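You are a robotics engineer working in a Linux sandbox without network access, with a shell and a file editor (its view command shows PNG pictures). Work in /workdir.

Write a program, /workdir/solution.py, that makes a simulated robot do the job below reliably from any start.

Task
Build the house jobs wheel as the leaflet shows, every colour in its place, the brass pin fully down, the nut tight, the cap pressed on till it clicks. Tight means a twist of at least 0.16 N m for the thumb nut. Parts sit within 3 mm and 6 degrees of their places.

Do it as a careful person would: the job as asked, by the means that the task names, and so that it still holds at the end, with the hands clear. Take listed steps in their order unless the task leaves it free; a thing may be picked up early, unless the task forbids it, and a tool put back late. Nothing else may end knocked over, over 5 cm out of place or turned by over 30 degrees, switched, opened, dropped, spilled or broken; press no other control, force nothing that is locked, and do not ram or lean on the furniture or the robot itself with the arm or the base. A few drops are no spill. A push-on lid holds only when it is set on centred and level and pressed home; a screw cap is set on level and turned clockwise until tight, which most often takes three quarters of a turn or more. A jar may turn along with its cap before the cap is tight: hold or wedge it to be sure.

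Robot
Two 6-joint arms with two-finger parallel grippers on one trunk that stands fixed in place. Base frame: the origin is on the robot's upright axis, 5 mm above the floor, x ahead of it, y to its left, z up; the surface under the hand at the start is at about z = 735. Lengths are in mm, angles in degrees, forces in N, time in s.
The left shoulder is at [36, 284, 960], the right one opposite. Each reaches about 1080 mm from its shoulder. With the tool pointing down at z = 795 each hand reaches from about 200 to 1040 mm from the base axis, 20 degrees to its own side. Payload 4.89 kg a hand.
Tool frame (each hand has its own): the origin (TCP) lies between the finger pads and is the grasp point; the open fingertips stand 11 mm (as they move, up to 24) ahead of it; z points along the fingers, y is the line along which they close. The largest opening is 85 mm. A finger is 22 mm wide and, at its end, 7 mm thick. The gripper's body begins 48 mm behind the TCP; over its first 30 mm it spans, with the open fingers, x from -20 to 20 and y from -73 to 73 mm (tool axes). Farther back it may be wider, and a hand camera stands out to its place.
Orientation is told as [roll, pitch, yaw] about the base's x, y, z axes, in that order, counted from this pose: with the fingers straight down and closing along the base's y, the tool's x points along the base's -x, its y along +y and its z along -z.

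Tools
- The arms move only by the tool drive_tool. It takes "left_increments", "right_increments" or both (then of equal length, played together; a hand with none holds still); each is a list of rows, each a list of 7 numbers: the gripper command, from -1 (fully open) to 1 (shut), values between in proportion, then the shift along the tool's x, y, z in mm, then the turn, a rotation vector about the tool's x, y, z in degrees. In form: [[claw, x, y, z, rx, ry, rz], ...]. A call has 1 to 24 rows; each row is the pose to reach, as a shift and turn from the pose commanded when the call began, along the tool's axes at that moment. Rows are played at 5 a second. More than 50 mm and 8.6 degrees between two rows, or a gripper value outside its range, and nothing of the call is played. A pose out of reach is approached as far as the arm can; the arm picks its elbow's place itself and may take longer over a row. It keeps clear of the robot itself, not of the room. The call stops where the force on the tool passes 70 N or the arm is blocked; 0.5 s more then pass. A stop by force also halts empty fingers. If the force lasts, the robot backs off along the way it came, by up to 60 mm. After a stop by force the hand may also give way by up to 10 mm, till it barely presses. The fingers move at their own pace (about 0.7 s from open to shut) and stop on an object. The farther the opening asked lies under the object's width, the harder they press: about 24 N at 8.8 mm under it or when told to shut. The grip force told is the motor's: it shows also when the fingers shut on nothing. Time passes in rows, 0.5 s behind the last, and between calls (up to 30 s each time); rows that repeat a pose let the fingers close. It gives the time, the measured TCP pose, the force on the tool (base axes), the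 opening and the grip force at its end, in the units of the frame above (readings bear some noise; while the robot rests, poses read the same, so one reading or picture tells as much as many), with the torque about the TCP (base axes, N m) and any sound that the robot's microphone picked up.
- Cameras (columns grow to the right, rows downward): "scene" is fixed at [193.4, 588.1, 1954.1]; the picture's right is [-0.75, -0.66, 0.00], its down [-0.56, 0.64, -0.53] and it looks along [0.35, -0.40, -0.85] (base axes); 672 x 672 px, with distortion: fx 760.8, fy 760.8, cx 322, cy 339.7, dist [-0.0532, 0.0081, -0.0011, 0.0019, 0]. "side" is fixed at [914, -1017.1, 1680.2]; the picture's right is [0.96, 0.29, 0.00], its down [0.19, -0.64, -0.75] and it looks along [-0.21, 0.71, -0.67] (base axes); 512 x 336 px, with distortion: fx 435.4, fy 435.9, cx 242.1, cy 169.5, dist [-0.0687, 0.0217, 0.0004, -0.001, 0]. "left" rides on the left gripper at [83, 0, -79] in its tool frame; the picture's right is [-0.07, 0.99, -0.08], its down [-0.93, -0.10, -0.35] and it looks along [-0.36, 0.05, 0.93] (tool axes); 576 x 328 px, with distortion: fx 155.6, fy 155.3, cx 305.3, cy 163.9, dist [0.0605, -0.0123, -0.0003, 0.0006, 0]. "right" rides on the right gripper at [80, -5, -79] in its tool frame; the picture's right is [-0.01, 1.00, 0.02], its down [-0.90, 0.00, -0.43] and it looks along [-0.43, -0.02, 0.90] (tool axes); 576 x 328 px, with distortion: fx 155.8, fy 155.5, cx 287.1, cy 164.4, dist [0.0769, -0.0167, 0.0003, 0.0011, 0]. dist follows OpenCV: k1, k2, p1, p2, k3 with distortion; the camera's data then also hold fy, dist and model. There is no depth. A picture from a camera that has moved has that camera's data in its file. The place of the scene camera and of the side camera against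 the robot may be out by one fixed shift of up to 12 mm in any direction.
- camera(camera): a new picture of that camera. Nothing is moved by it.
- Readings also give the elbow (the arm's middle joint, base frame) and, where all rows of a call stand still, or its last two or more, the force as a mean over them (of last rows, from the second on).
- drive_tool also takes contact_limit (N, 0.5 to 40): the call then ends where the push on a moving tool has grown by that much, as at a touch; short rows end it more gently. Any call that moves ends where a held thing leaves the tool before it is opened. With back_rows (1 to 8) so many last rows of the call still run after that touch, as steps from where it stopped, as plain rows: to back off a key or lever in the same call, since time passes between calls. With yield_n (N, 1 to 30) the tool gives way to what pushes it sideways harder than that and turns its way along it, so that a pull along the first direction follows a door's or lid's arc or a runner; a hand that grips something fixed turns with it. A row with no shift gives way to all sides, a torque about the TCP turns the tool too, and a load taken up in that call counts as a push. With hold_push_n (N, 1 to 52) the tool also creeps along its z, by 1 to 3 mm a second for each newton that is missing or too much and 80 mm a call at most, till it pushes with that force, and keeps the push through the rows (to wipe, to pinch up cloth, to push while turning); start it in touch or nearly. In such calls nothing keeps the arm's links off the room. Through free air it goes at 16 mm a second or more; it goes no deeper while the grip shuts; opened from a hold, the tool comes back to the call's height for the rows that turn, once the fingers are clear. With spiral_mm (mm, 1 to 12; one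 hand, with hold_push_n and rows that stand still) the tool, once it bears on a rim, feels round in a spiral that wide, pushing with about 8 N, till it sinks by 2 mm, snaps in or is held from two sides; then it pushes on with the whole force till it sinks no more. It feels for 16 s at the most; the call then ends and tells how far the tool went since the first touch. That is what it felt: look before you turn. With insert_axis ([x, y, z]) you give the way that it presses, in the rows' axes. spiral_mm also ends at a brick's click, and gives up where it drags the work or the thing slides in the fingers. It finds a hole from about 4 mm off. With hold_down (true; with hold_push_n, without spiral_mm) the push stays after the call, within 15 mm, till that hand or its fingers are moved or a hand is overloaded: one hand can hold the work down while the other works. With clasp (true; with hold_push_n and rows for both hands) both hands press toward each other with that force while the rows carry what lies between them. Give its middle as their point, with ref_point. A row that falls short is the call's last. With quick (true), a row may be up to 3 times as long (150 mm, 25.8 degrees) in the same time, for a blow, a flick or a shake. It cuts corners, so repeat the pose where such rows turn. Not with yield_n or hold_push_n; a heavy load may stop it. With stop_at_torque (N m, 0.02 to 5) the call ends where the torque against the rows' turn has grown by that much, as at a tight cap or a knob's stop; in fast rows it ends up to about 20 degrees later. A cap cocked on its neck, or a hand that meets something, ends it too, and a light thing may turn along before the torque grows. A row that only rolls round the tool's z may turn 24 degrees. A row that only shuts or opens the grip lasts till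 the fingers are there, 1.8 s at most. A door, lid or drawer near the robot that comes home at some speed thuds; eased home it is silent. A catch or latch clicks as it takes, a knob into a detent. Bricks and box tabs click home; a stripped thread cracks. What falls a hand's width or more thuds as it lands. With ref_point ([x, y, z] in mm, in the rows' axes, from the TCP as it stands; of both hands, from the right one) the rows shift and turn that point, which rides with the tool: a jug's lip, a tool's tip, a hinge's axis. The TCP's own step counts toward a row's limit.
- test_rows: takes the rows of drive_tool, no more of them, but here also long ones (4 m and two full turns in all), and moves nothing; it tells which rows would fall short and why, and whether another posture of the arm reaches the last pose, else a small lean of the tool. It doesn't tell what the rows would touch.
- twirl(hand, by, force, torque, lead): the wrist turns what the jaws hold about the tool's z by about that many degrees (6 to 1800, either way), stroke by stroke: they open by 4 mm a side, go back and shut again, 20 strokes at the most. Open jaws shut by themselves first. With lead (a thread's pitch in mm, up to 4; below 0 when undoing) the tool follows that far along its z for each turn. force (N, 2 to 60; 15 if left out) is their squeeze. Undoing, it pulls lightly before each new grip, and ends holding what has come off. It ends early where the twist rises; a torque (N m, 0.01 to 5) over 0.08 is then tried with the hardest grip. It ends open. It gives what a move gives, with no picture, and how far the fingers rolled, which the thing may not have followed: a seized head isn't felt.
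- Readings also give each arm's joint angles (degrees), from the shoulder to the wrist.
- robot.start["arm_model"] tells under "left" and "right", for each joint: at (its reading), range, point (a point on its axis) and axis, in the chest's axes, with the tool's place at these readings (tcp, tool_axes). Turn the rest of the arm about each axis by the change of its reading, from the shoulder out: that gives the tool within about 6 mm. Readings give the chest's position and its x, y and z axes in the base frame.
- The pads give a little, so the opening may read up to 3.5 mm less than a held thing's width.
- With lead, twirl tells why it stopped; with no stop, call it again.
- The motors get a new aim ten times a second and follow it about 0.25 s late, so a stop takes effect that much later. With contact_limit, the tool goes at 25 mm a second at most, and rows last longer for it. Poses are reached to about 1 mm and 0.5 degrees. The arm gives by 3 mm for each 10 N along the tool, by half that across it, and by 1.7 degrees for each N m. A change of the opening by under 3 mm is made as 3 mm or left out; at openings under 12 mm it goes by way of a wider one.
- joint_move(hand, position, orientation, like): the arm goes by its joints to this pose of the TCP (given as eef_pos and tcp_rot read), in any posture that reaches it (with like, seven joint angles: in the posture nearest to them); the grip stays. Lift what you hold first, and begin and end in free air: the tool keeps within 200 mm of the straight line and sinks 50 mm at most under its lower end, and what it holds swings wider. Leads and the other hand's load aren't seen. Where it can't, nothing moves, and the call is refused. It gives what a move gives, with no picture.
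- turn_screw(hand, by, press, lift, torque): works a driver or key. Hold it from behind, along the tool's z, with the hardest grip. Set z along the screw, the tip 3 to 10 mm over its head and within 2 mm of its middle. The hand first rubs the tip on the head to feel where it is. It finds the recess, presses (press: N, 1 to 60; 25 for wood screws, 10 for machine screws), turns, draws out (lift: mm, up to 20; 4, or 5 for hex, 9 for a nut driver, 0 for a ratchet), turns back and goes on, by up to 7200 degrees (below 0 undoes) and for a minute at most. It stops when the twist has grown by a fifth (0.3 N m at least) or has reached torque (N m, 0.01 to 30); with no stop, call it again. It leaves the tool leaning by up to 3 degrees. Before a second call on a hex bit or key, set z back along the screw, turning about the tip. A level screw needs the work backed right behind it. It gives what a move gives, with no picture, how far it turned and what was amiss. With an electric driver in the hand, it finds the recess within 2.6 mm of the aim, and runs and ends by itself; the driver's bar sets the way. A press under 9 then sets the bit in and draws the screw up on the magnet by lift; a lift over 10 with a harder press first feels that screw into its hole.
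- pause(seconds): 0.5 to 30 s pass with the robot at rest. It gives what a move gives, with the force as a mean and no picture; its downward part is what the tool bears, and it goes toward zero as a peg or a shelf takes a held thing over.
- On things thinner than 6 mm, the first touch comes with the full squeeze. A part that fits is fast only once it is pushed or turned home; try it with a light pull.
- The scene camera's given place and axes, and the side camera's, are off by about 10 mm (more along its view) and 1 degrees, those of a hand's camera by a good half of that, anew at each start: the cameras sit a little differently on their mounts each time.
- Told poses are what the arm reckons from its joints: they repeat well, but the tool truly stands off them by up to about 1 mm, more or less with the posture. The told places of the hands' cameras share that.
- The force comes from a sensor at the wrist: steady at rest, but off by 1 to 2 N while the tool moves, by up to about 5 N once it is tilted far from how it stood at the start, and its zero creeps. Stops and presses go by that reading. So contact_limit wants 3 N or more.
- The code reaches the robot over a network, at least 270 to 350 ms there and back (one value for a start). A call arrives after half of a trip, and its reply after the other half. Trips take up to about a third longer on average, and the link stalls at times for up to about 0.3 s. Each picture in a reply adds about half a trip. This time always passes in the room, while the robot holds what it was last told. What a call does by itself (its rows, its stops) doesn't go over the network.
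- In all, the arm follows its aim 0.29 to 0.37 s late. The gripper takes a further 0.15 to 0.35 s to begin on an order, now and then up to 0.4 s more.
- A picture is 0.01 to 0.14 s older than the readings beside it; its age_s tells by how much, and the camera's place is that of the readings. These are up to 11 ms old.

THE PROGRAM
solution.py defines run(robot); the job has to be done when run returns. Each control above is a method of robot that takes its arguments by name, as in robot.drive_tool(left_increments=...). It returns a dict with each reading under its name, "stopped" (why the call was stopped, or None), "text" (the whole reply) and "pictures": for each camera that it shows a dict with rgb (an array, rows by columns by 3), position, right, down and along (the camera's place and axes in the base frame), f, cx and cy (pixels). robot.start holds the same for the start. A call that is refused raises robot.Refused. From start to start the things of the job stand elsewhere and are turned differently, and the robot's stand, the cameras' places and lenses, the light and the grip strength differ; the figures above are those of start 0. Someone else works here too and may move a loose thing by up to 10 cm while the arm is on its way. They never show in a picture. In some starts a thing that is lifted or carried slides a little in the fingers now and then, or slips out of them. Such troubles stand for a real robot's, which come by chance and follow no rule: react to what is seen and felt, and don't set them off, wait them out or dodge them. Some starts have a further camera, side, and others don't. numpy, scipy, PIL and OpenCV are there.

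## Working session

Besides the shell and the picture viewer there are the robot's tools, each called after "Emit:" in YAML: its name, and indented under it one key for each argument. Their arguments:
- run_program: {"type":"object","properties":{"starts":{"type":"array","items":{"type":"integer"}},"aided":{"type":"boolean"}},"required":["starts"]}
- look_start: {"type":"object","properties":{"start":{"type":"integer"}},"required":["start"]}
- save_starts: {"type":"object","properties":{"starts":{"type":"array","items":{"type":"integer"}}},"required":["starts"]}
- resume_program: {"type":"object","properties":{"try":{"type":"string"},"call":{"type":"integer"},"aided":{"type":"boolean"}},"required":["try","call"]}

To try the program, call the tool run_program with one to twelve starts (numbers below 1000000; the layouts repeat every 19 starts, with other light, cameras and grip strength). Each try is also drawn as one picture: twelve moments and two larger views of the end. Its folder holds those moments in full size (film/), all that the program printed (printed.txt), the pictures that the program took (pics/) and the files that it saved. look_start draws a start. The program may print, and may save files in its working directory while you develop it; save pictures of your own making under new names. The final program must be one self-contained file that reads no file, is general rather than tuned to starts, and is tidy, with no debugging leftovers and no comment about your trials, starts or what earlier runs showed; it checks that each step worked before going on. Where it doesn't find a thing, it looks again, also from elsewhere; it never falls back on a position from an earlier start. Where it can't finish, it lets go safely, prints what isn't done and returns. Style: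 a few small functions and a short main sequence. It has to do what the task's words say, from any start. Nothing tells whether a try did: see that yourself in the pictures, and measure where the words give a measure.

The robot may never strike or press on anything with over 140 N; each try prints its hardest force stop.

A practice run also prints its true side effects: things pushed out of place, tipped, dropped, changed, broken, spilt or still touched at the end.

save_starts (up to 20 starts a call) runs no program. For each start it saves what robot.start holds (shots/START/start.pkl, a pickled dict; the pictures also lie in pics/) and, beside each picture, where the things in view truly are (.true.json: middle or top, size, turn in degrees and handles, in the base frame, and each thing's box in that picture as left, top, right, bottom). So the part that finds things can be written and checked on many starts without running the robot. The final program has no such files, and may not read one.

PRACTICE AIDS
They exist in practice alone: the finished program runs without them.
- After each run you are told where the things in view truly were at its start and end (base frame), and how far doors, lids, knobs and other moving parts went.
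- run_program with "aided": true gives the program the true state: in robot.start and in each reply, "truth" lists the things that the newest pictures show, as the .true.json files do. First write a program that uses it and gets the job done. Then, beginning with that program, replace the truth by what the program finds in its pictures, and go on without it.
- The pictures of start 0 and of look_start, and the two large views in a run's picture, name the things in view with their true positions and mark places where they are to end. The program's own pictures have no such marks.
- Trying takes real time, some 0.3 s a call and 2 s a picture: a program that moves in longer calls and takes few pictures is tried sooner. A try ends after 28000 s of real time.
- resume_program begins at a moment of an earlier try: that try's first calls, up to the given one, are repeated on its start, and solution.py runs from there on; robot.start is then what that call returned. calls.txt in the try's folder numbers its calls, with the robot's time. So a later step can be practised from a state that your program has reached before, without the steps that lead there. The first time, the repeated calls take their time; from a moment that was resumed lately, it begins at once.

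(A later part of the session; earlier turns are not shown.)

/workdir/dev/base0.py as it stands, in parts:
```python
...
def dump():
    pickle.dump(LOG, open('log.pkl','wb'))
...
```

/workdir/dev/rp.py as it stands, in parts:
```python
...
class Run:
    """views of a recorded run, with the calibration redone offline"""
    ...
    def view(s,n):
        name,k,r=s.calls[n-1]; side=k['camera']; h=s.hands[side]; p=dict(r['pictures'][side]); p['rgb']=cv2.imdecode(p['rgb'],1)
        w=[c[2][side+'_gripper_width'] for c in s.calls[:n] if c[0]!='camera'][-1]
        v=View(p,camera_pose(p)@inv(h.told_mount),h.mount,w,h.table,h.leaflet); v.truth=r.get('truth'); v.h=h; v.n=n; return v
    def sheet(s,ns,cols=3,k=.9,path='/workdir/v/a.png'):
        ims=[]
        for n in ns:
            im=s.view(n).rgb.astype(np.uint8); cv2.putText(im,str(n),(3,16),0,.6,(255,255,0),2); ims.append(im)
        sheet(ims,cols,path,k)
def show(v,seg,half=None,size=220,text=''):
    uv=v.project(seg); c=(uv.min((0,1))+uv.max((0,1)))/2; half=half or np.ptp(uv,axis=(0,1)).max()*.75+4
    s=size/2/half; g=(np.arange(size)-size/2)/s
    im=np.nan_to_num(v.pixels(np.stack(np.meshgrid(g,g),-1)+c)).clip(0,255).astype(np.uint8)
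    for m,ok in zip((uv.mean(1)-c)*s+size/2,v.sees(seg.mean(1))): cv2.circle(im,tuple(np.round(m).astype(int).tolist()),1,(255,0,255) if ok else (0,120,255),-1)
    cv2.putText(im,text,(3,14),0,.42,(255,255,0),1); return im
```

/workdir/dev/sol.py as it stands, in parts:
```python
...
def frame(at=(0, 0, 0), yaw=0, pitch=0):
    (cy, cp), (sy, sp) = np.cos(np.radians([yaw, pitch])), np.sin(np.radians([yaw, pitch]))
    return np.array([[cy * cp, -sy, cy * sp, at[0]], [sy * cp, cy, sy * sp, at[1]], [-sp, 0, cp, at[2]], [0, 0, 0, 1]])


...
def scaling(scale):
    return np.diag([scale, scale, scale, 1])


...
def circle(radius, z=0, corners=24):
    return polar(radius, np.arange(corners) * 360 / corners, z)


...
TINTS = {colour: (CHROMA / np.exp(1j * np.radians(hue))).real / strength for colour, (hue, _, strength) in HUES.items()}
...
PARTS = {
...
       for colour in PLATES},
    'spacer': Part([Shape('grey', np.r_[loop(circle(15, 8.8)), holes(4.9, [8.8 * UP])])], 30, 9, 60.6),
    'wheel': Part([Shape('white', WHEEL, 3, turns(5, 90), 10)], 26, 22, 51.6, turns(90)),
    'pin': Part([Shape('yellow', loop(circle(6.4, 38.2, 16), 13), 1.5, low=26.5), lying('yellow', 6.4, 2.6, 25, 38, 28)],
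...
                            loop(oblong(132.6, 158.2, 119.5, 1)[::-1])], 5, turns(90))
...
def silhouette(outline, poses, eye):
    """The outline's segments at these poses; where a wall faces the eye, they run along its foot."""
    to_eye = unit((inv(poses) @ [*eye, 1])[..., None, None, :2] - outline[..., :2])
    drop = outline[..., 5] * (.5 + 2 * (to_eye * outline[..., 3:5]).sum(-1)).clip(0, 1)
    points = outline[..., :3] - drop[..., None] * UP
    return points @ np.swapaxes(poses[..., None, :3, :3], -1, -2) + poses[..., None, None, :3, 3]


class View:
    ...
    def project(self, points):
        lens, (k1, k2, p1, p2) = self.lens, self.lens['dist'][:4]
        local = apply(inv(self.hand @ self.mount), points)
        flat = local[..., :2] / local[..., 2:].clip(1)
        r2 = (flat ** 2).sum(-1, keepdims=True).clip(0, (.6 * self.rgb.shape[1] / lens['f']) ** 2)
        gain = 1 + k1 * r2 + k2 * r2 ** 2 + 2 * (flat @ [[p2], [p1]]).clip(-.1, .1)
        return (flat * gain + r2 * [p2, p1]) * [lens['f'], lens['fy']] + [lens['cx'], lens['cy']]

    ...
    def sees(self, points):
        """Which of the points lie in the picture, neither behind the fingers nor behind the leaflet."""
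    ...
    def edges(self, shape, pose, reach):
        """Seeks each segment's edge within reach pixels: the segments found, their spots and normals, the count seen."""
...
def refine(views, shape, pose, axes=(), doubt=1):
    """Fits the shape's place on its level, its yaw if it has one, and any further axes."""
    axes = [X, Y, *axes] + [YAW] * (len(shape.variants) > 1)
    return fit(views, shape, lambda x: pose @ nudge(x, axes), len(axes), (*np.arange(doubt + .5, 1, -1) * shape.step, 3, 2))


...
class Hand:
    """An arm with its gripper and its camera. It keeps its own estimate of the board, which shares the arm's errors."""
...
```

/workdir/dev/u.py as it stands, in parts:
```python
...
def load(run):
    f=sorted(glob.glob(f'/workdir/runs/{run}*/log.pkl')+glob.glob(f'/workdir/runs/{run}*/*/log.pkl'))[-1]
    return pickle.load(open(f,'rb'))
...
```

```bash
cd /workdir/dev; cat >> rp.py <<'E'
def overlay(v,shape,pose,reach=2,text=''):
    im=v.rgb.copy(); im[v.clear==0]*=.6; im=im.astype(np.uint8)
    seg=silhouette(shape.outline,pose,v.eye); mid=v.project(seg).mean(1); seen=v.sees(seg.mean(1))
    for m in mid[seen]: cv2.circle(im,tuple(np.round(m).astype(int).tolist()),2,(255,0,0),-1)
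    for m in v.edges(shape,pose,reach)[1]: cv2.circle(im,tuple(np.round(m).astype(int).tolist()),1,(0,255,0),-1)
    cv2.putText(im,text,(3,16),0,.6,(255,255,0),2); return im
def zoom(v,shape,pose,reach=2,text='',size=220,half=None):
    seg=silhouette(shape.outline,pose,v.eye); uv=v.project(seg); c=(uv.min((0,1))+uv.max((0,1)))/2; half=half or np.ptp(uv,axis=(0,1)).max()*.75+4
    im=show(v,seg,half,size,text); s=size/2/half
    for m in (v.edges(shape,pose,reach)[1]-c)*s+size/2: cv2.circle(im,tuple(np.round(m).astype(int).tolist()),1,(0,255,0),-1)
    return im
def nums(l): return [float(a) for a in re.findall(r'-?\d+\.?\d*',l)]
E
python - <<'E'
from rp import *
r=Run('013_start11'); ims=[]
for n in (139,167,210):
    v=r.view(n); ims.append(overlay(v,BOARD,v.h.board,7.5,str(n)))
print([t for t in v.truth if 'board' in t['name'] or 'holder' in t['name']])
r=Run('013_start5'); z=[]; sh=PARTS['pin'].shapes[0]
for ns in ((263,265),(274,276)):
    vs=[r.view(n) for n in ns]; p,s=refine(vs,sh,frame([530,-225,vs[0].h.table])@scaling(vs[0].h.scale))
    z+=[zoom(v,sh,p,2,'%.2f'%s,288) for v in vs]
ims+=[np.hstack(z[:2]),np.hstack(z[2:]),vs[0].rgb]
sheet(ims,3)
E
```

```text
[{'name': 'jobs board', 'centre': [689.0, 28.0, 782.0], 'size': [290.0, 322.0, 80.0], 'yaw': -106.0, 'tilt': 0, 'foot_top_z': [742.0, 822.0]}, {'name': 'peg holder', 'centre': [588.0, -328.0, 766.0], 'size': [236.0, 47.0, 19.0], 'yaw': -96.0, 'tilt': 90, 'foot_top_z': [742.0, 789.0]}]
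```

View /workdir/v/a.png

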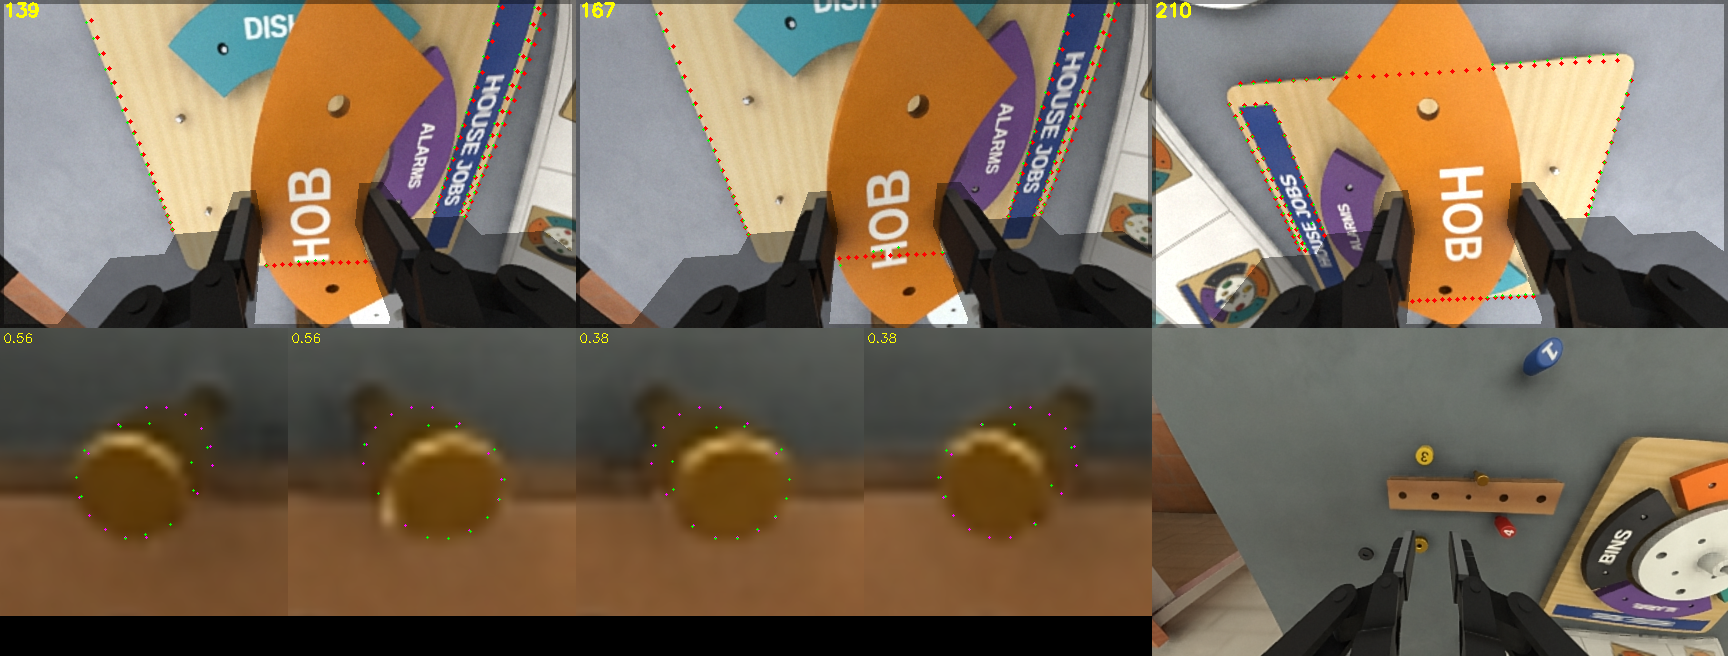

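```bash
cd /workdir/dev; cat > t23.py <<'E'
from rp import *
rows=[]
class R: pass
for f in glob.glob('/workdir/shots/*/start.pkl'):
    r=R(); r.start=pickle.load(open(f,'rb'))
    for s in('left','right'):
        h=Hand(r,s); p=r.start['pictures'][s]; m=h.mount
        rows.append([int(f.split('/')[-2]),p['f'],p['cx'],p['cy'],*p['rgb'].shape[:2],*m[:3,3],np.degrees(np.arctan2(m[0,2],-m[2,2])),np.degrees(np.arcsin(m[1,2])),np.degrees(np.arcsin(m[0,0])),p['dist'][0]])
a=np.array(rows); print(len(a)); print('start f cx cy H W x y z tilt side roll k1')
for q in (0,5,25,50,75,95,100): print(q,np.percentile(a,q,0))
print(a[a[:,0]==11]); print(np.sort(a[:,1]).round())
E
python t23.py
```

```text
78
start f cx cy H W x y z tilt side roll k1
0 [  0.   117.9  270.7  154.9  328.   576.   -86.2   -6.37  70.8   20.57  -4.03  -6.75   0.06]
5 [  1.85 127.5  275.15 156.59 328.   576.   -84.81  -6.21  72.    20.81  -3.71  -4.68   0.06]
25 [  9.25 146.65 281.68 161.3  328.   576.   -81.87  -3.6   74.6   22.7   -1.88  -1.61   0.08]
50 [ 19.   176.95 287.65 164.   328.   576.   -79.85  -1.36  76.15  25.78   0.01   0.87   0.1 ]
75 [ 28.75 193.67 293.73 167.47 328.   576.   -77.64   2.36  77.75  27.9    1.64   3.17   0.1 ]
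95 [ 36.15 213.92 303.35 172.34 328.   576.   -75.87   5.74  80.54  29.95   3.53   5.11   0.1 ]
100 [ 53.   229.   305.3  173.8  328.   576.   -75.01   6.5   81.7   30.47   3.84   6.33   0.1 ]
[[ 11.   229.   284.   172.1  328.   576.   -80.2   -5.6   76.3   28.49  -2.18   4.77   0.06]
 [ 11.   179.6  284.2  161.6  328.   576.   -76.18  -1.3   71.33  26.54   0.56   3.07   0.1 ]]
[118. 122. 123. 126. 128. 130. 130. 133. 134. 134. 134. 135. 136. 137. 138. 139. 142. 144. 146. 146. 147. 148. 148. 150. 152. 152. 152. 154. 156. 156. 157. 161. 162.
 164. 165. 167. 170. 172. 177. 177. 178. 179. 179. 180. 180. 181. 181. 182. 183. 183. 183. 185. 185. 187. 189. 190. 190. 191. 195. 196. 196. 201. 202. 205. 205. 205.
 206. 206. 208. 208. 209. 210. 213. 213. 218. 218. 223. 229.]
```

```bash
cd /workdir/dev; cat > t24.py <<'E'
from rp import *
import sol
NM={'pin':'stop pin','nut':'thumb nut'}
cases=[]
for rn in ['011_start%d'%s for s in (0,2,4,9,21)]+['013_start%d'%s for s in (1,3,5,6,7,15)]:
    r=Run(rn); name=None; done=set()
    for l in r.log:
        if '=====' in l: name=l.split('===== ')[1]
        if name in NM and ' seek ' in l and name not in done:
            done.add(name); n=int(l.split()[0]); ns=[n,n+2] if rn[2]=='1' else [n-2,n,n+2] if rn!='013_start5' else [n-2,n]
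            vs=[r.view(i) for i in ns]; t=[t for t in vs[0].truth if t['name']==NM[name]][0]
            cases.append((name,vs,frame([*t['centre'][:2],vs[0].h.table])@scaling(vs[0].h.scale)))
        if name in NM and ' sits ' in l:
            v=r.view(int(l.split()[0])); t=[t for t in v.truth if t['name']==NM[name]][0]
            cases.append((name+' sits',[v],frame([*t['centre'][:2],t['foot_top_z'][0]])@scaling(v.h.scale)))
pickle.dump([(n,[ (setattr(v,'h',None),v)[1] for v in vs],p) for n,vs,p in cases],open('brass.pkl','wb'))
E
python t24.py; cat > t25.py <<'E'
from rp import *
import sol
cases=pickle.load(open('brass.pkl','rb'))
for w in (TINTS['yellow'],(.5,.25,-1.1),(.4,.2,-1.3),(.3,.1,-1.3),(.15,.05,-1.3),(1,-.6,-1)):
    TINTS['yellow']=np.array(w); print(np.array(w))
    for k in ('pin','pin sits','nut','nut sits'):
        sh=PARTS[k[:3]].shapes[0]
        o=[(refine(vs,sh,p),p,vs) for n,vs,p in cases if n==k]
        d=np.array([vs[-1].hand[:2,:2].T@(a[0]-p)[:2,3] for a,p,vs in o])
        print('  %-9s'%k,np.array([a[1] for a,p,_ in o]),d.mean(0),d.std(0))
E
OMP_NUM_THREADS=1 python t25.py
```

```text
[ 0.58  0.31 -0.9 ]
  pin       [0.88 0.81 0.75 0.69 0.75 0.62 0.81 0.56 0.69 0.62 0.  ] [0.18 0.1 ] [0.71 0.54]
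  pin sits  [1.   1.   1.   1.   1.   0.56 0.62 0.94 1.   0.62] [-0.88 -0.34] [1.39 0.9 ]
  nut       [1.   1.   0.88 0.78 1.   0.97 1.   1.   0.94 0.91] [0.19 0.06] [0.87 0.49]
  nut sits  [0.81 0.78 0.81 0.75 0.88 0.69 0.81 0.66 0.75 0.53] [-0.94 -0.16] [1.27 0.65]
[ 0.5   0.25 -1.1 ]
  pin       [0.94 1.   0.94 0.88 0.94 0.88 0.88 0.75 0.94 0.88 0.  ] [0.2  0.09] [0.64 0.53]
  pin sits  [1.   1.   1.   1.   1.   1.   0.69 1.   1.   1.  ] [-0.87 -0.19] [1.14 0.72]
  nut       [1.   1.   1.   0.97 0.97 1.   0.94 1.   1.   1.  ] [-0.07  0.06] [0.86 0.5 ]
  nut sits  [0.72 0.78 0.78 0.69 0.78 0.56 0.66 0.53 0.72 0.53] [-0.47 -0.12] [1.95 0.62]
[ 0.4  0.2 -1.3]
  pin       [0.94 1.   0.88 0.81 0.81 0.88 0.88 0.75 0.94 0.88 0.  ] [0.13 0.13] [0.68 0.54]
  pin sits  [1.   1.   1.   1.   1.   1.   0.69 1.   1.   1.  ] [-0.93 -0.15] [1.13 0.68]
  nut       [0.94 0.97 1.   0.94 0.97 0.97 0.84 0.97 0.97 1.  ] [-0.21  0.05] [0.88 0.5 ]
  nut sits  [0.69 0.59 0.75 0.69 0.72 0.53 0.62 0.53 0.81 0.53] [-0.38 -0.18] [2.11 0.62]
[ 0.3  0.1 -1.3]
  pin       [0.88 0.94 0.88 0.81 0.81 0.88 0.81 0.75 0.88 0.88 0.  ] [0.09 0.14] [0.7  0.55]
  pin sits  [1.   1.   1.   1.   1.   1.   0.69 1.   1.   1.  ] [-0.94 -0.13] [1.12 0.66]
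  nut       [0.91 0.94 1.   0.91 0.97 0.94 0.84 0.97 0.97 0.97] [-0.27  0.06] [0.9 0.5]
  nut sits  [0.62 0.59 0.75 0.62 0.69 0.53 0.62 0.47 0.78 0.53] [ 0.18 -0.19] [1.43 0.59]
[ 0.15  0.05 -1.3 ]
  pin       [0.81 0.88 0.88 0.81 0.81 0.88 0.81 0.75 0.88 0.88 0.  ] [0.03 0.17] [0.72 0.56]
  pin sits  [1.   1.   1.   1.   1.   1.   0.69 1.   1.   1.  ] [-0.94 -0.1 ] [1.12 0.66]
  nut       [0.91 0.94 1.   0.84 0.97 0.91 0.84 0.84 0.97 0.91] [-0.33  0.05] [0.92 0.51]
  nut sits  [0.59 0.59 0.66 0.62 0.69 0.53 0.62 0.47 0.69 0.53] [ 0.15 -0.18] [1.43 0.56]
[ 1.  -0.6 -1. ]
  pin       [0.94 1.   0.88 0.94 0.88 0.88 0.88 0.81 0.88 0.88 0.  ] [0.16 0.1 ] [0.66 0.54]
  pin sits  [1.   1.   1.   1.   1.   1.   0.69 1.   1.   1.  ] [-0.93 -0.16] [1.12 0.68]
  nut       [0.94 0.97 1.   0.94 0.97 0.94 0.84 1.   1.   1.  ] [-0.15  0.04] [0.85 0.49]
  nut sits  [0.72 0.66 0.75 0.69 0.72 0.53 0.62 0.53 0.78 0.53] [-0.38 -0.18] [2.09 0.63]
```

```bash
cd /workdir/dev && wc -l sol.py && sed -n 1,330p sol.py
```

```text
881 sol.py
"""Builds the house jobs wheel that the leaflet shows.

Lengths are in mm and angles in degrees. A pose is a 4 x 4 matrix; a thing's pose also holds its scale, so that
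drawing sizes apply within it. A hand's z points from the TCP to the wrist, and its camera sits on its -x side.
"""
from collections import namedtuple
from itertools import permutations, product

import cv2
import numpy as np
from numpy.linalg import inv, norm
from scipy.ndimage import gaussian_filter1d
from scipy.optimize import least_squares
from scipy.spatial.transform import Rotation

UP = np.array([0, 0, 1.0])
X, Y, Z, ROLL, PITCH, YAW, SCALE = range(7)
QUARTERS = np.arange(4) * 90
TRAVEL = 140  # height of the TCP over the table between two places
REACH = 795  # longest stretch from the shoulder to the wrist
SLACK = 12  # how much wider than a part the fingers open
GIVE = .45  # how far the arm's aim lies beyond the hand for each newton of push
HEELS = [[-105, 0, 62], [55, 0, 75]]  # the corners of the hand that come lowest when it leans


class Trouble(Exception):
    """A step could not be done."""


# ---------------------------------------------------------------- geometry

def frame(at=(0, 0, 0), yaw=0, pitch=0):
    (cy, cp), (sy, sp) = np.cos(np.radians([yaw, pitch])), np.sin(np.radians([yaw, pitch]))
    return np.array([[cy * cp, -sy, cy * sp, at[0]], [sy * cp, cy, sy * sp, at[1]], [-sp, 0, cp, at[2]], [0, 0, 0, 1]])


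def nudge(amounts, axes=range(6)):
    """The change of pose by these amounts along these axes; SCALE counts in percent."""
    change = np.zeros(7)
    change[list(axes)] = amounts
    pose = frame(change[:3])
    pose[:3, :3] = cv2.Rodrigues(np.radians(change[3:6]))[0] * (1 + change[SCALE] / 100)
    return pose


def scaling(scale):
    return np.diag([scale, scale, scale, 1])


def difference(start, end):
    """The shift and rotation vector that lead from one pose to another, in the first one's axes."""
    change = inv(start) @ end
    return np.r_[change[:3, 3], Rotation.from_matrix(change[:3, :3]).as_rotvec(degrees=True)]


def raised(pose, height):
    return frame(height * UP) @ pose


def apply(pose, points):
    return np.asarray(points) @ pose[:3, :3].T + pose[:3, 3]


def heading(pose):
    return np.degrees(np.arctan2(pose[1, 0], pose[0, 0]))


def unit(vectors):
    return vectors / (norm(vectors, axis=-1, keepdims=True) + 1e-9)


def polar(radius, angle, z=0):
    return np.stack(np.broadcast_arrays(radius * np.cos(np.radians(angle)), radius * np.sin(np.radians(angle)), z), -1)


def circle(radius, z=0, corners=24):
    return polar(radius, np.arange(corners) * 360 / corners, z)


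def oblong(near, far, half_width, z=0):
    return np.array([[near, -half_width, z], [far, -half_width, z], [far, half_width, z], [near, half_width, z]])


def grid(centre, half, step):
    ticks = [np.arange(-span, span + step / 2, step) for span in np.broadcast_to(half, 2)]
    return np.stack(np.meshgrid(*ticks, [0]), -1)[:, :, 0] + centre


def tip(opening):
    """How far the fingertips stand ahead of the TCP."""
    return np.sqrt(57 ** 2 - (opening / 2 - 6) ** 2) - 32.9


def hand_boxes(opening):
    """The low and the high corners of boxes round one half of a hand: pad, finger, links, palm, camera and wrist."""
    half, end = opening / 2, -tip(opening)
    low = [-11, half, end], [-14, half, end + 28], [-20, half, end + 42], [-20, -9, 48], [-105, -9, 62], [-55, -9, 125]
    high = [11, half + 8, 40], [14, half + 22, 60], [20, half + 32, 80], [20, half + 9, 80], [55, 45, 125], [55, 55, 300]
    return np.array([low, high])


def room(pose, opening, points):
    """How far a hand at this pose stays from the nearest of the points."""
    (low, high), local = hand_boxes(opening), apply(inv(pose), points)[:, None]
    local[..., Y] = abs(local[..., Y])
    beyond = np.maximum(low - local, local - high)
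    return (norm(beyond.clip(0), axis=-1) + beyond.max(-1).clip(None, 0)).min(initial=np.inf)


# ---------------------------------------------------------------- the kit

# Colours are log ratios to the grey table. Hues: angle, tolerance and strength. Greys: least and most lightness.
# Tints are the channel weights that make a colour stand out.
HUES = {'teal': (-176, 20, .7), 'blue': (-145, 20, .7), 'purple': (-78, 35, .4), 'red': (3, 22, 1),
        'orange': (36, 16, 1.1), 'yellow': (50, 22, 1.1), 'green': (120, 35, .45), 'wood': (45, 28, .36)}
GREYS = {'white': (.2, 9), 'grey': (-.1, .6), 'black': (-9, -.15)}
CHROMA = np.exp(2j * np.pi / 3 * np.arange(3))
TINTS = {colour: (CHROMA / np.exp(1j * np.radians(hue))).real / strength for colour, (hue, _, strength) in HUES.items()}
TINTS.update(white=(.75, .75, .75), grey=(-2.5, 1.5, 6), black=(-1, -1, -1), pale=(2, 1.4, -.6))


def looks(colour, shades):
    chroma, light = shades @ CHROMA, shades.mean(-1)
    if colour in GREYS:
        return (abs(chroma) < .22) & (light > GREYS[colour][0]) & (light < GREYS[colour][1])
    hue, tolerance, strength = HUES[colour]
    return (abs(np.angle(chroma / np.exp(1j * np.radians(hue)), deg=True)) < tolerance) & (abs(chroma) > .4 * strength)


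def loop(corners, wall=0, hole=False):
    """Segments round a top face, which lies to their left. An end holds x, y, z, normal, wall height and hole."""
    sides = zip(corners, np.roll(corners, -1, 0))
    points = np.concatenate([np.linspace(a, b, int(norm(b - a) / 10) + 1, endpoint=False) for a, b in sides])
    normals = unit(np.cross(np.roll(points, -1, 0) - np.roll(points, 1, 0), UP)[:, :2])
    ends = np.c_[points, normals, np.tile([wall, hole], (len(points), 1))]
    return np.stack([ends, np.roll(ends, -1, 0)], 1)


def holes(radius, centres):
    return np.concatenate([loop(circle(radius, 0, 8)[::-1] + centre, hole=True) for centre in centres])


def shell(shape, margin):
    """Rings round a shape at its foot, at half its height and at its top."""
    rim = shape.outline[shape.outline[:, 0, 6] == 0, 0]
    return np.array([np.c_[rim[:, :2] + margin * rim[:, 3:5], share * rim[:, Z]] for share in (0, .5, 1)])


def turns(step, span=360):
    return [frame(yaw=yaw) for yaw in range(0, span, step)]


# A way in which a thing rests: its outline, the step and the variants to seek it with, the height of the fingertips
# and the holds to take it with, and the thing's own upright frame.
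Shape = namedtuple('Shape', 'colour outline step variants low holds upright',
                   defaults=(2, [frame()], 1.5, turns(15), frame()))
# A part: its shapes, its width in the grip, its height, how deep it goes on, the turns that it may end in, the push
# that it takes, and how much of its way is thread.
Part = namedtuple('Part', 'shapes width height depth turns force thread', defaults=(turns(15), 0, 0))


def lying(colour, radius, stem_radius, stem, length, held_at):
    side = np.array([[0, -stem_radius], [stem, -stem_radius], [stem, -radius], [length, -radius]]) - [held_at, 0]
    corners = np.c_[np.r_[side, side[::-1] * [1, -1]], np.full(8, radius)]
    corners = np.linspace(corners, np.roll(corners, -1, 0), 3, endpoint=False, axis=1).reshape(-1, 3)
    return Shape(colour, loop(corners), 2, turns(12), holds=turns(180), upright=frame([-held_at, 0, radius], 0, 90))


ARC, MID = np.linspace(-41, 41, 19), np.array([102.2, 0, 0])
PLATE = np.r_[loop(np.r_[polar(125.2, ARC, 9.3), polar(79.2, -ARC, 9.3)] - MID, 7),
              holes(3.4, polar(MID[0], np.array([-27, 27]), 9.3) - MID)]
WHEEL = np.r_[loop(circle(73.2, 8.2, 48)), holes(5.6, polar(56, QUARTERS, 8.2)), holes(3.6, polar(36, QUARTERS + 45, 8.2))]
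PLATE_HOLDS = [frame(polar(MID[0], arc) - MID, arc + yaw) for arc in range(-18, 19, 9) for yaw in (90, 270)]
PLATES, PEGS = ('teal', 'black', 'orange', 'purple'), ('blue', 'green', 'yellow', 'red')
PARTS = {
    **{f'{colour} plate': Part([Shape(colour, PLATE, 4, turns(6), holds=PLATE_HOLDS)], 45.6, 9, 7, [frame()])
       for colour in PLATES},
    'spacer': Part([Shape('grey', np.r_[loop(circle(15, 8.8)), holes(4.9, [8.8 * UP])])], 30, 9, 60.6),
    'wheel': Part([Shape('white', WHEEL, 3, turns(5, 90), 10)], 26, 22, 51.6, turns(90)),
    'pin': Part([Shape('yellow', loop(circle(6.4, 38.2, 16), 13), 1.5, low=26.5), lying('yellow', 6.4, 2.6, 25, 38, 28)],
                13.4, 38, 25),
    'washer': Part([Shape('black', loop(circle(13.1, 4.6), 4), low=1)], 26, 5, 29.6),
    'nut': Part([Shape('yellow', np.r_[loop(circle(13.6, 13.8), 6), holes(4.5, [13.5 * UP])], low=4)], 27, 14, 16.6,
                thread=8.5),
    'cap': Part([Shape('white', loop(circle(7.8, 12, 16)), 1.5, low=2)], 15, 15, 9, force=50),
    **{f'{colour} peg': Part([Shape(colour, loop(circle(9.8, 33.8), 21), low=14), lying(colour, 9.8, 4.5, 9, 34, 23)],
                             20, 34, 8, force=45) for colour in PEGS},
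}
SEATS = {'spacer': frame(), 'wheel': frame(9 * UP), 'pin': frame(polar(36, -45, -8)), 'washer': frame(31 * UP),
         'nut': frame(36 * UP), 'cap': frame(50.5 * UP)}
# The board's frame lies on its top at the post, with x toward the banner. Its bare wood is a square round the post.
RIM = loop(oblong(-135, 165, 135))
WOOD = Shape('wood', loop(oblong(-135, 135, 135)), 8, turns(3, 90))
BOARD = Shape('pale', np.r_[RIM[(abs(RIM.mean(1)[:, :2] - [15, 0]) < [138, 123]).any(1)],
                            loop(oblong(132.6, 158.2, 119.5, 1)[::-1])], 5, turns(90))
# The leaflet's frame lies at the middle of its front edge, from which the page rises with its drawing of the board.
SLOPE = frame(pitch=-60)
PANEL = SLOPE @ frame([45.3, -130, 0]) @ scaling(.247)
PAGE = loop(apply(SLOPE, oblong(0, 330, 220)))
LEAFLET = Shape('white', np.r_[PAGE[PAGE[:, :, Z].max(1) < 85], loop(apply(PANEL, oblong(-135, 165, 135))[::-1])], 5,
                [nudge(change, [YAW, SCALE]) for change in product(range(-24, 25, 3), range(-16, 10, 2))])
DRAWING = Shape('black', RIM, 5, turns(90))


# ---------------------------------------------------------------- seeing

def camera_pose(picture):
    pose = frame(picture['position'])
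    pose[:3, :3] = Rotation.from_matrix(np.transpose([picture[k] for k in ('right', 'down', 'along')])).as_matrix()
    return pose


def silhouette(outline, poses, eye):
    """The outline's segments at these poses; where a wall faces the eye, they run along its foot."""
    to_eye = unit((inv(poses) @ [*eye, 1])[..., None, None, :2] - outline[..., :2])
    drop = outline[..., 5] * (.5 + 2 * (to_eye * outline[..., 3:5]).sum(-1)).clip(0, 1)
    points = outline[..., :3] - drop[..., None] * UP
    return points @ np.swapaxes(poses[..., None, :3, :3], -1, -2) + poses[..., None, None, :3, 3]


class View:
    """A picture from a hand's camera."""

    def __init__(self, picture, hand, mount, opening, table, leaflet):
        self.lens, self.hand, self.mount, self.leaflet = picture, hand, mount, leaflet
        self.rgb = picture['rgb'].astype(np.float32)
        self.clear = np.pad(np.ones(np.subtract(self.rgb.shape[:2], 8), np.uint8), 4)
        for low, high, side in ((*box, side) for box in zip(*hand_boxes(opening)[:, :3]) for side in (1, -1)):
            self.hide(apply(hand, np.array(list(product(*zip(low - 1, high + 1)))) * [1, side, 1]))
        spots = grid([680, 0, table], (330, 660), 15).reshape(-1, 3)
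        colours = self.pixels(self.project(spots[None]))[0][self.sees(spots)].clip(0) + 8
        plain = colours[abs(np.log(colours) @ CHROMA) < .22]
        self.grey = np.median(plain if len(plain) > 9 else self.rgb.reshape(-1, 3) + 8, 0)

    @property
    def eye(self):
        return (self.hand @ self.mount)[:3, 3]

    def project(self, points):
        lens, (k1, k2, p1, p2) = self.lens, self.lens['dist'][:4]
        local = apply(inv(self.hand @ self.mount), points)
        flat = local[..., :2] / local[..., 2:].clip(1)
        r2 = (flat ** 2).sum(-1, keepdims=True).clip(0, (.6 * self.rgb.shape[1] / lens['f']) ** 2)
        gain = 1 + k1 * r2 + k2 * r2 ** 2 + 2 * (flat @ [[p2], [p1]]).clip(-.1, .1)
        return (flat * gain + r2 * [p2, p1]) * [lens['f'], lens['fy']] + [lens['cx'], lens['cy']]

    def pixels(self, where):
        return cv2.remap(self.rgb, where.astype(np.float32), None, cv2.INTER_CUBIC, borderValue=(np.nan,) * 3)

    def shades(self, where):
        return np.log((self.pixels(where).clip(0) + 8) / self.grey)

    def hide(self, corners):
        cv2.fillConvexPoly(self.clear, cv2.convexHull(np.int32(self.project(corners).round())), 0)

    def sees(self, points):
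        """Which of the points lie in the picture, neither behind the fingers nor behind the leaflet."""
        where = np.int32(self.project(points).round().clip(0, np.subtract(self.clear.shape[::-1], 1)))
        seen = self.clear[where[..., 1], where[..., 0]] > 0
        if self.leaflet is not None:
            eye, ends = (apply(inv(self.leaflet @ SLOPE), p) for p in (self.eye, points))
            through = eye + (ends - eye) * eye[Z] / (eye[Z] - ends[..., Z:])
            seen &= (ends[..., Z] > 0) | (through[..., X] < -3) | (abs(through[..., Y]) > 223)
        return seen

    def across(self, segments):
        """The segments' middles and outward normals in the picture."""
        ends = self.project(segments)
        return ends.mean(-2), unit((ends[..., 1, :] - ends[..., 0, :])[..., ::-1] * [-1, 1])

    def contrast(self, shape, poses):
        """How well the shape stands out at each pose, from 0 to 1."""
        middles, normals = self.across(silhouette(shape.outline, poses, self.eye))
        normals *= (.6 + .8 * shape.step * self.lens['f'] / norm(poses[:, :3, 3] - self.eye, axis=1))[:, None, None]
        inside, outside = self.shades(middles - normals), self.shades(middles + normals)
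        steps = np.nan_to_num(np.tanh(2 * (inside - outside) @ TINTS[shape.colour]))
        return (steps.clip(0) * looks(shape.colour, inside)).mean(1)

    def edges(self, shape, pose, reach):
        """Seeks each segment's edge within reach pixels: the segments found, their spots and normals, the count seen."""
        segments = silhouette(shape.outline, pose, self.eye)
        (middles, normals), seen = self.across(segments), self.sees(segments.mean(1))
        steps = np.arange(-reach - 1.5, reach + 1.6, .5)
        tints = np.where(shape.outline[:, :1, 6:], TINTS['white'], TINTS[shape.colour])
        lines = (self.pixels(middles[:, None] + steps[:, None] * normals[:, None]) / self.grey * tints).sum(-1)
        falls = np.nan_to_num(-gaussian_filter1d(lines, 1.2, order=1, mode='nearest'))
        best = falls[:, 3:-3].argmax(1) + 3
        before, peak, after = (falls[np.arange(len(best)), best + i] for i in (-1, 0, 1))
        seen &= np.isfinite(lines[:, len(steps) // 2])
        found = seen & (peak > np.maximum(before, after)) & (np.minimum(before, after) > .02)
        offsets = steps[best] + .25 * (before - after) / np.minimum(before - 2 * peak + after, -1e-6)
        return shape.outline[found], (middles + offsets[:, None] * normals)[found], normals[found], seen.sum()


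def candidates(views, shape, places, scale, allowed):
    """Rough scores and poses on a grid of places, from how the shape's top face shows in the views laid together."""
    tops = places + UP * scale * shape.outline[0, 0, Z]
    alike, strength, count = np.zeros((3, *places.shape[:2]), np.float32)
    for view in views:
        near = np.ix_(abs(tops[:, 0, Y] - view.eye[Y]) < 420, abs(tops[0, :, X] - view.eye[X]) < 420)
        if tops[near].size:
            shades, seen = np.nan_to_num(view.shades(view.project(tops[near]))), view.sees(tops[near])
            alike[near] = np.maximum(alike[near], seen & looks(shape.colour, shades))
            strength[near] += seen * np.tanh(shades @ TINTS[shape.colour])
            count[near] += seen
    for variant in shape.variants:
        variant = variant @ scaling(scale)
        rim, normals = shape.outline[:, 0, :2] / shape.step, shape.outline[:, 0, 3:5]
        cells = np.int32(np.round([rim - normals, rim + normals] @ variant[:2, :2].T))
        inner, outer = kernels = np.zeros((2, *[2 * abs(cells).max() + 1] * 2))
        for kernel, ring in zip(kernels, cells):
            np.add.at(kernel, tuple(ring.T[::-1] + len(kernel) // 2), 1 / len(ring))
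        cover = cv2.filter2D(alike, -1, inner, borderType=cv2.BORDER_CONSTANT) * allowed
        scores = cover * cv2.filter2D(strength / count.clip(1), -1, inner - outer, borderType=cv2.BORDER_CONSTANT)
        likely = (cover > .4) & (scores > .05)
        yield scores[likely], variant + np.pad(places[likely][..., None], ((0, 0), (0, 1), (3, 0)))


def search(views, shape, places, scale=1, allowed=True):
    """Where on a grid of places the views show the shape best: a score and a pose."""
    scores, poses = map(np.concatenate, zip(*candidates(views, shape, places, scale, allowed)))
    if not len(poses):
        return 0, frame(places.mean((0, 1)))
    for keep, stride in ((10000, len(shape.outline) // 12), (1000, 1)):
        poses = poses[np.argsort(-scores)[:keep]]
        sums, counts = np.zeros(len(poses)), np.full(len(poses), .3)
        for view in views:
            tops = poses[:, :3, 3] + UP * scale * shape.outline[0, 0, Z]
            seen = view.sees(tops) & (norm(tops - view.eye, axis=1) < 520)
            if seen.any():
```

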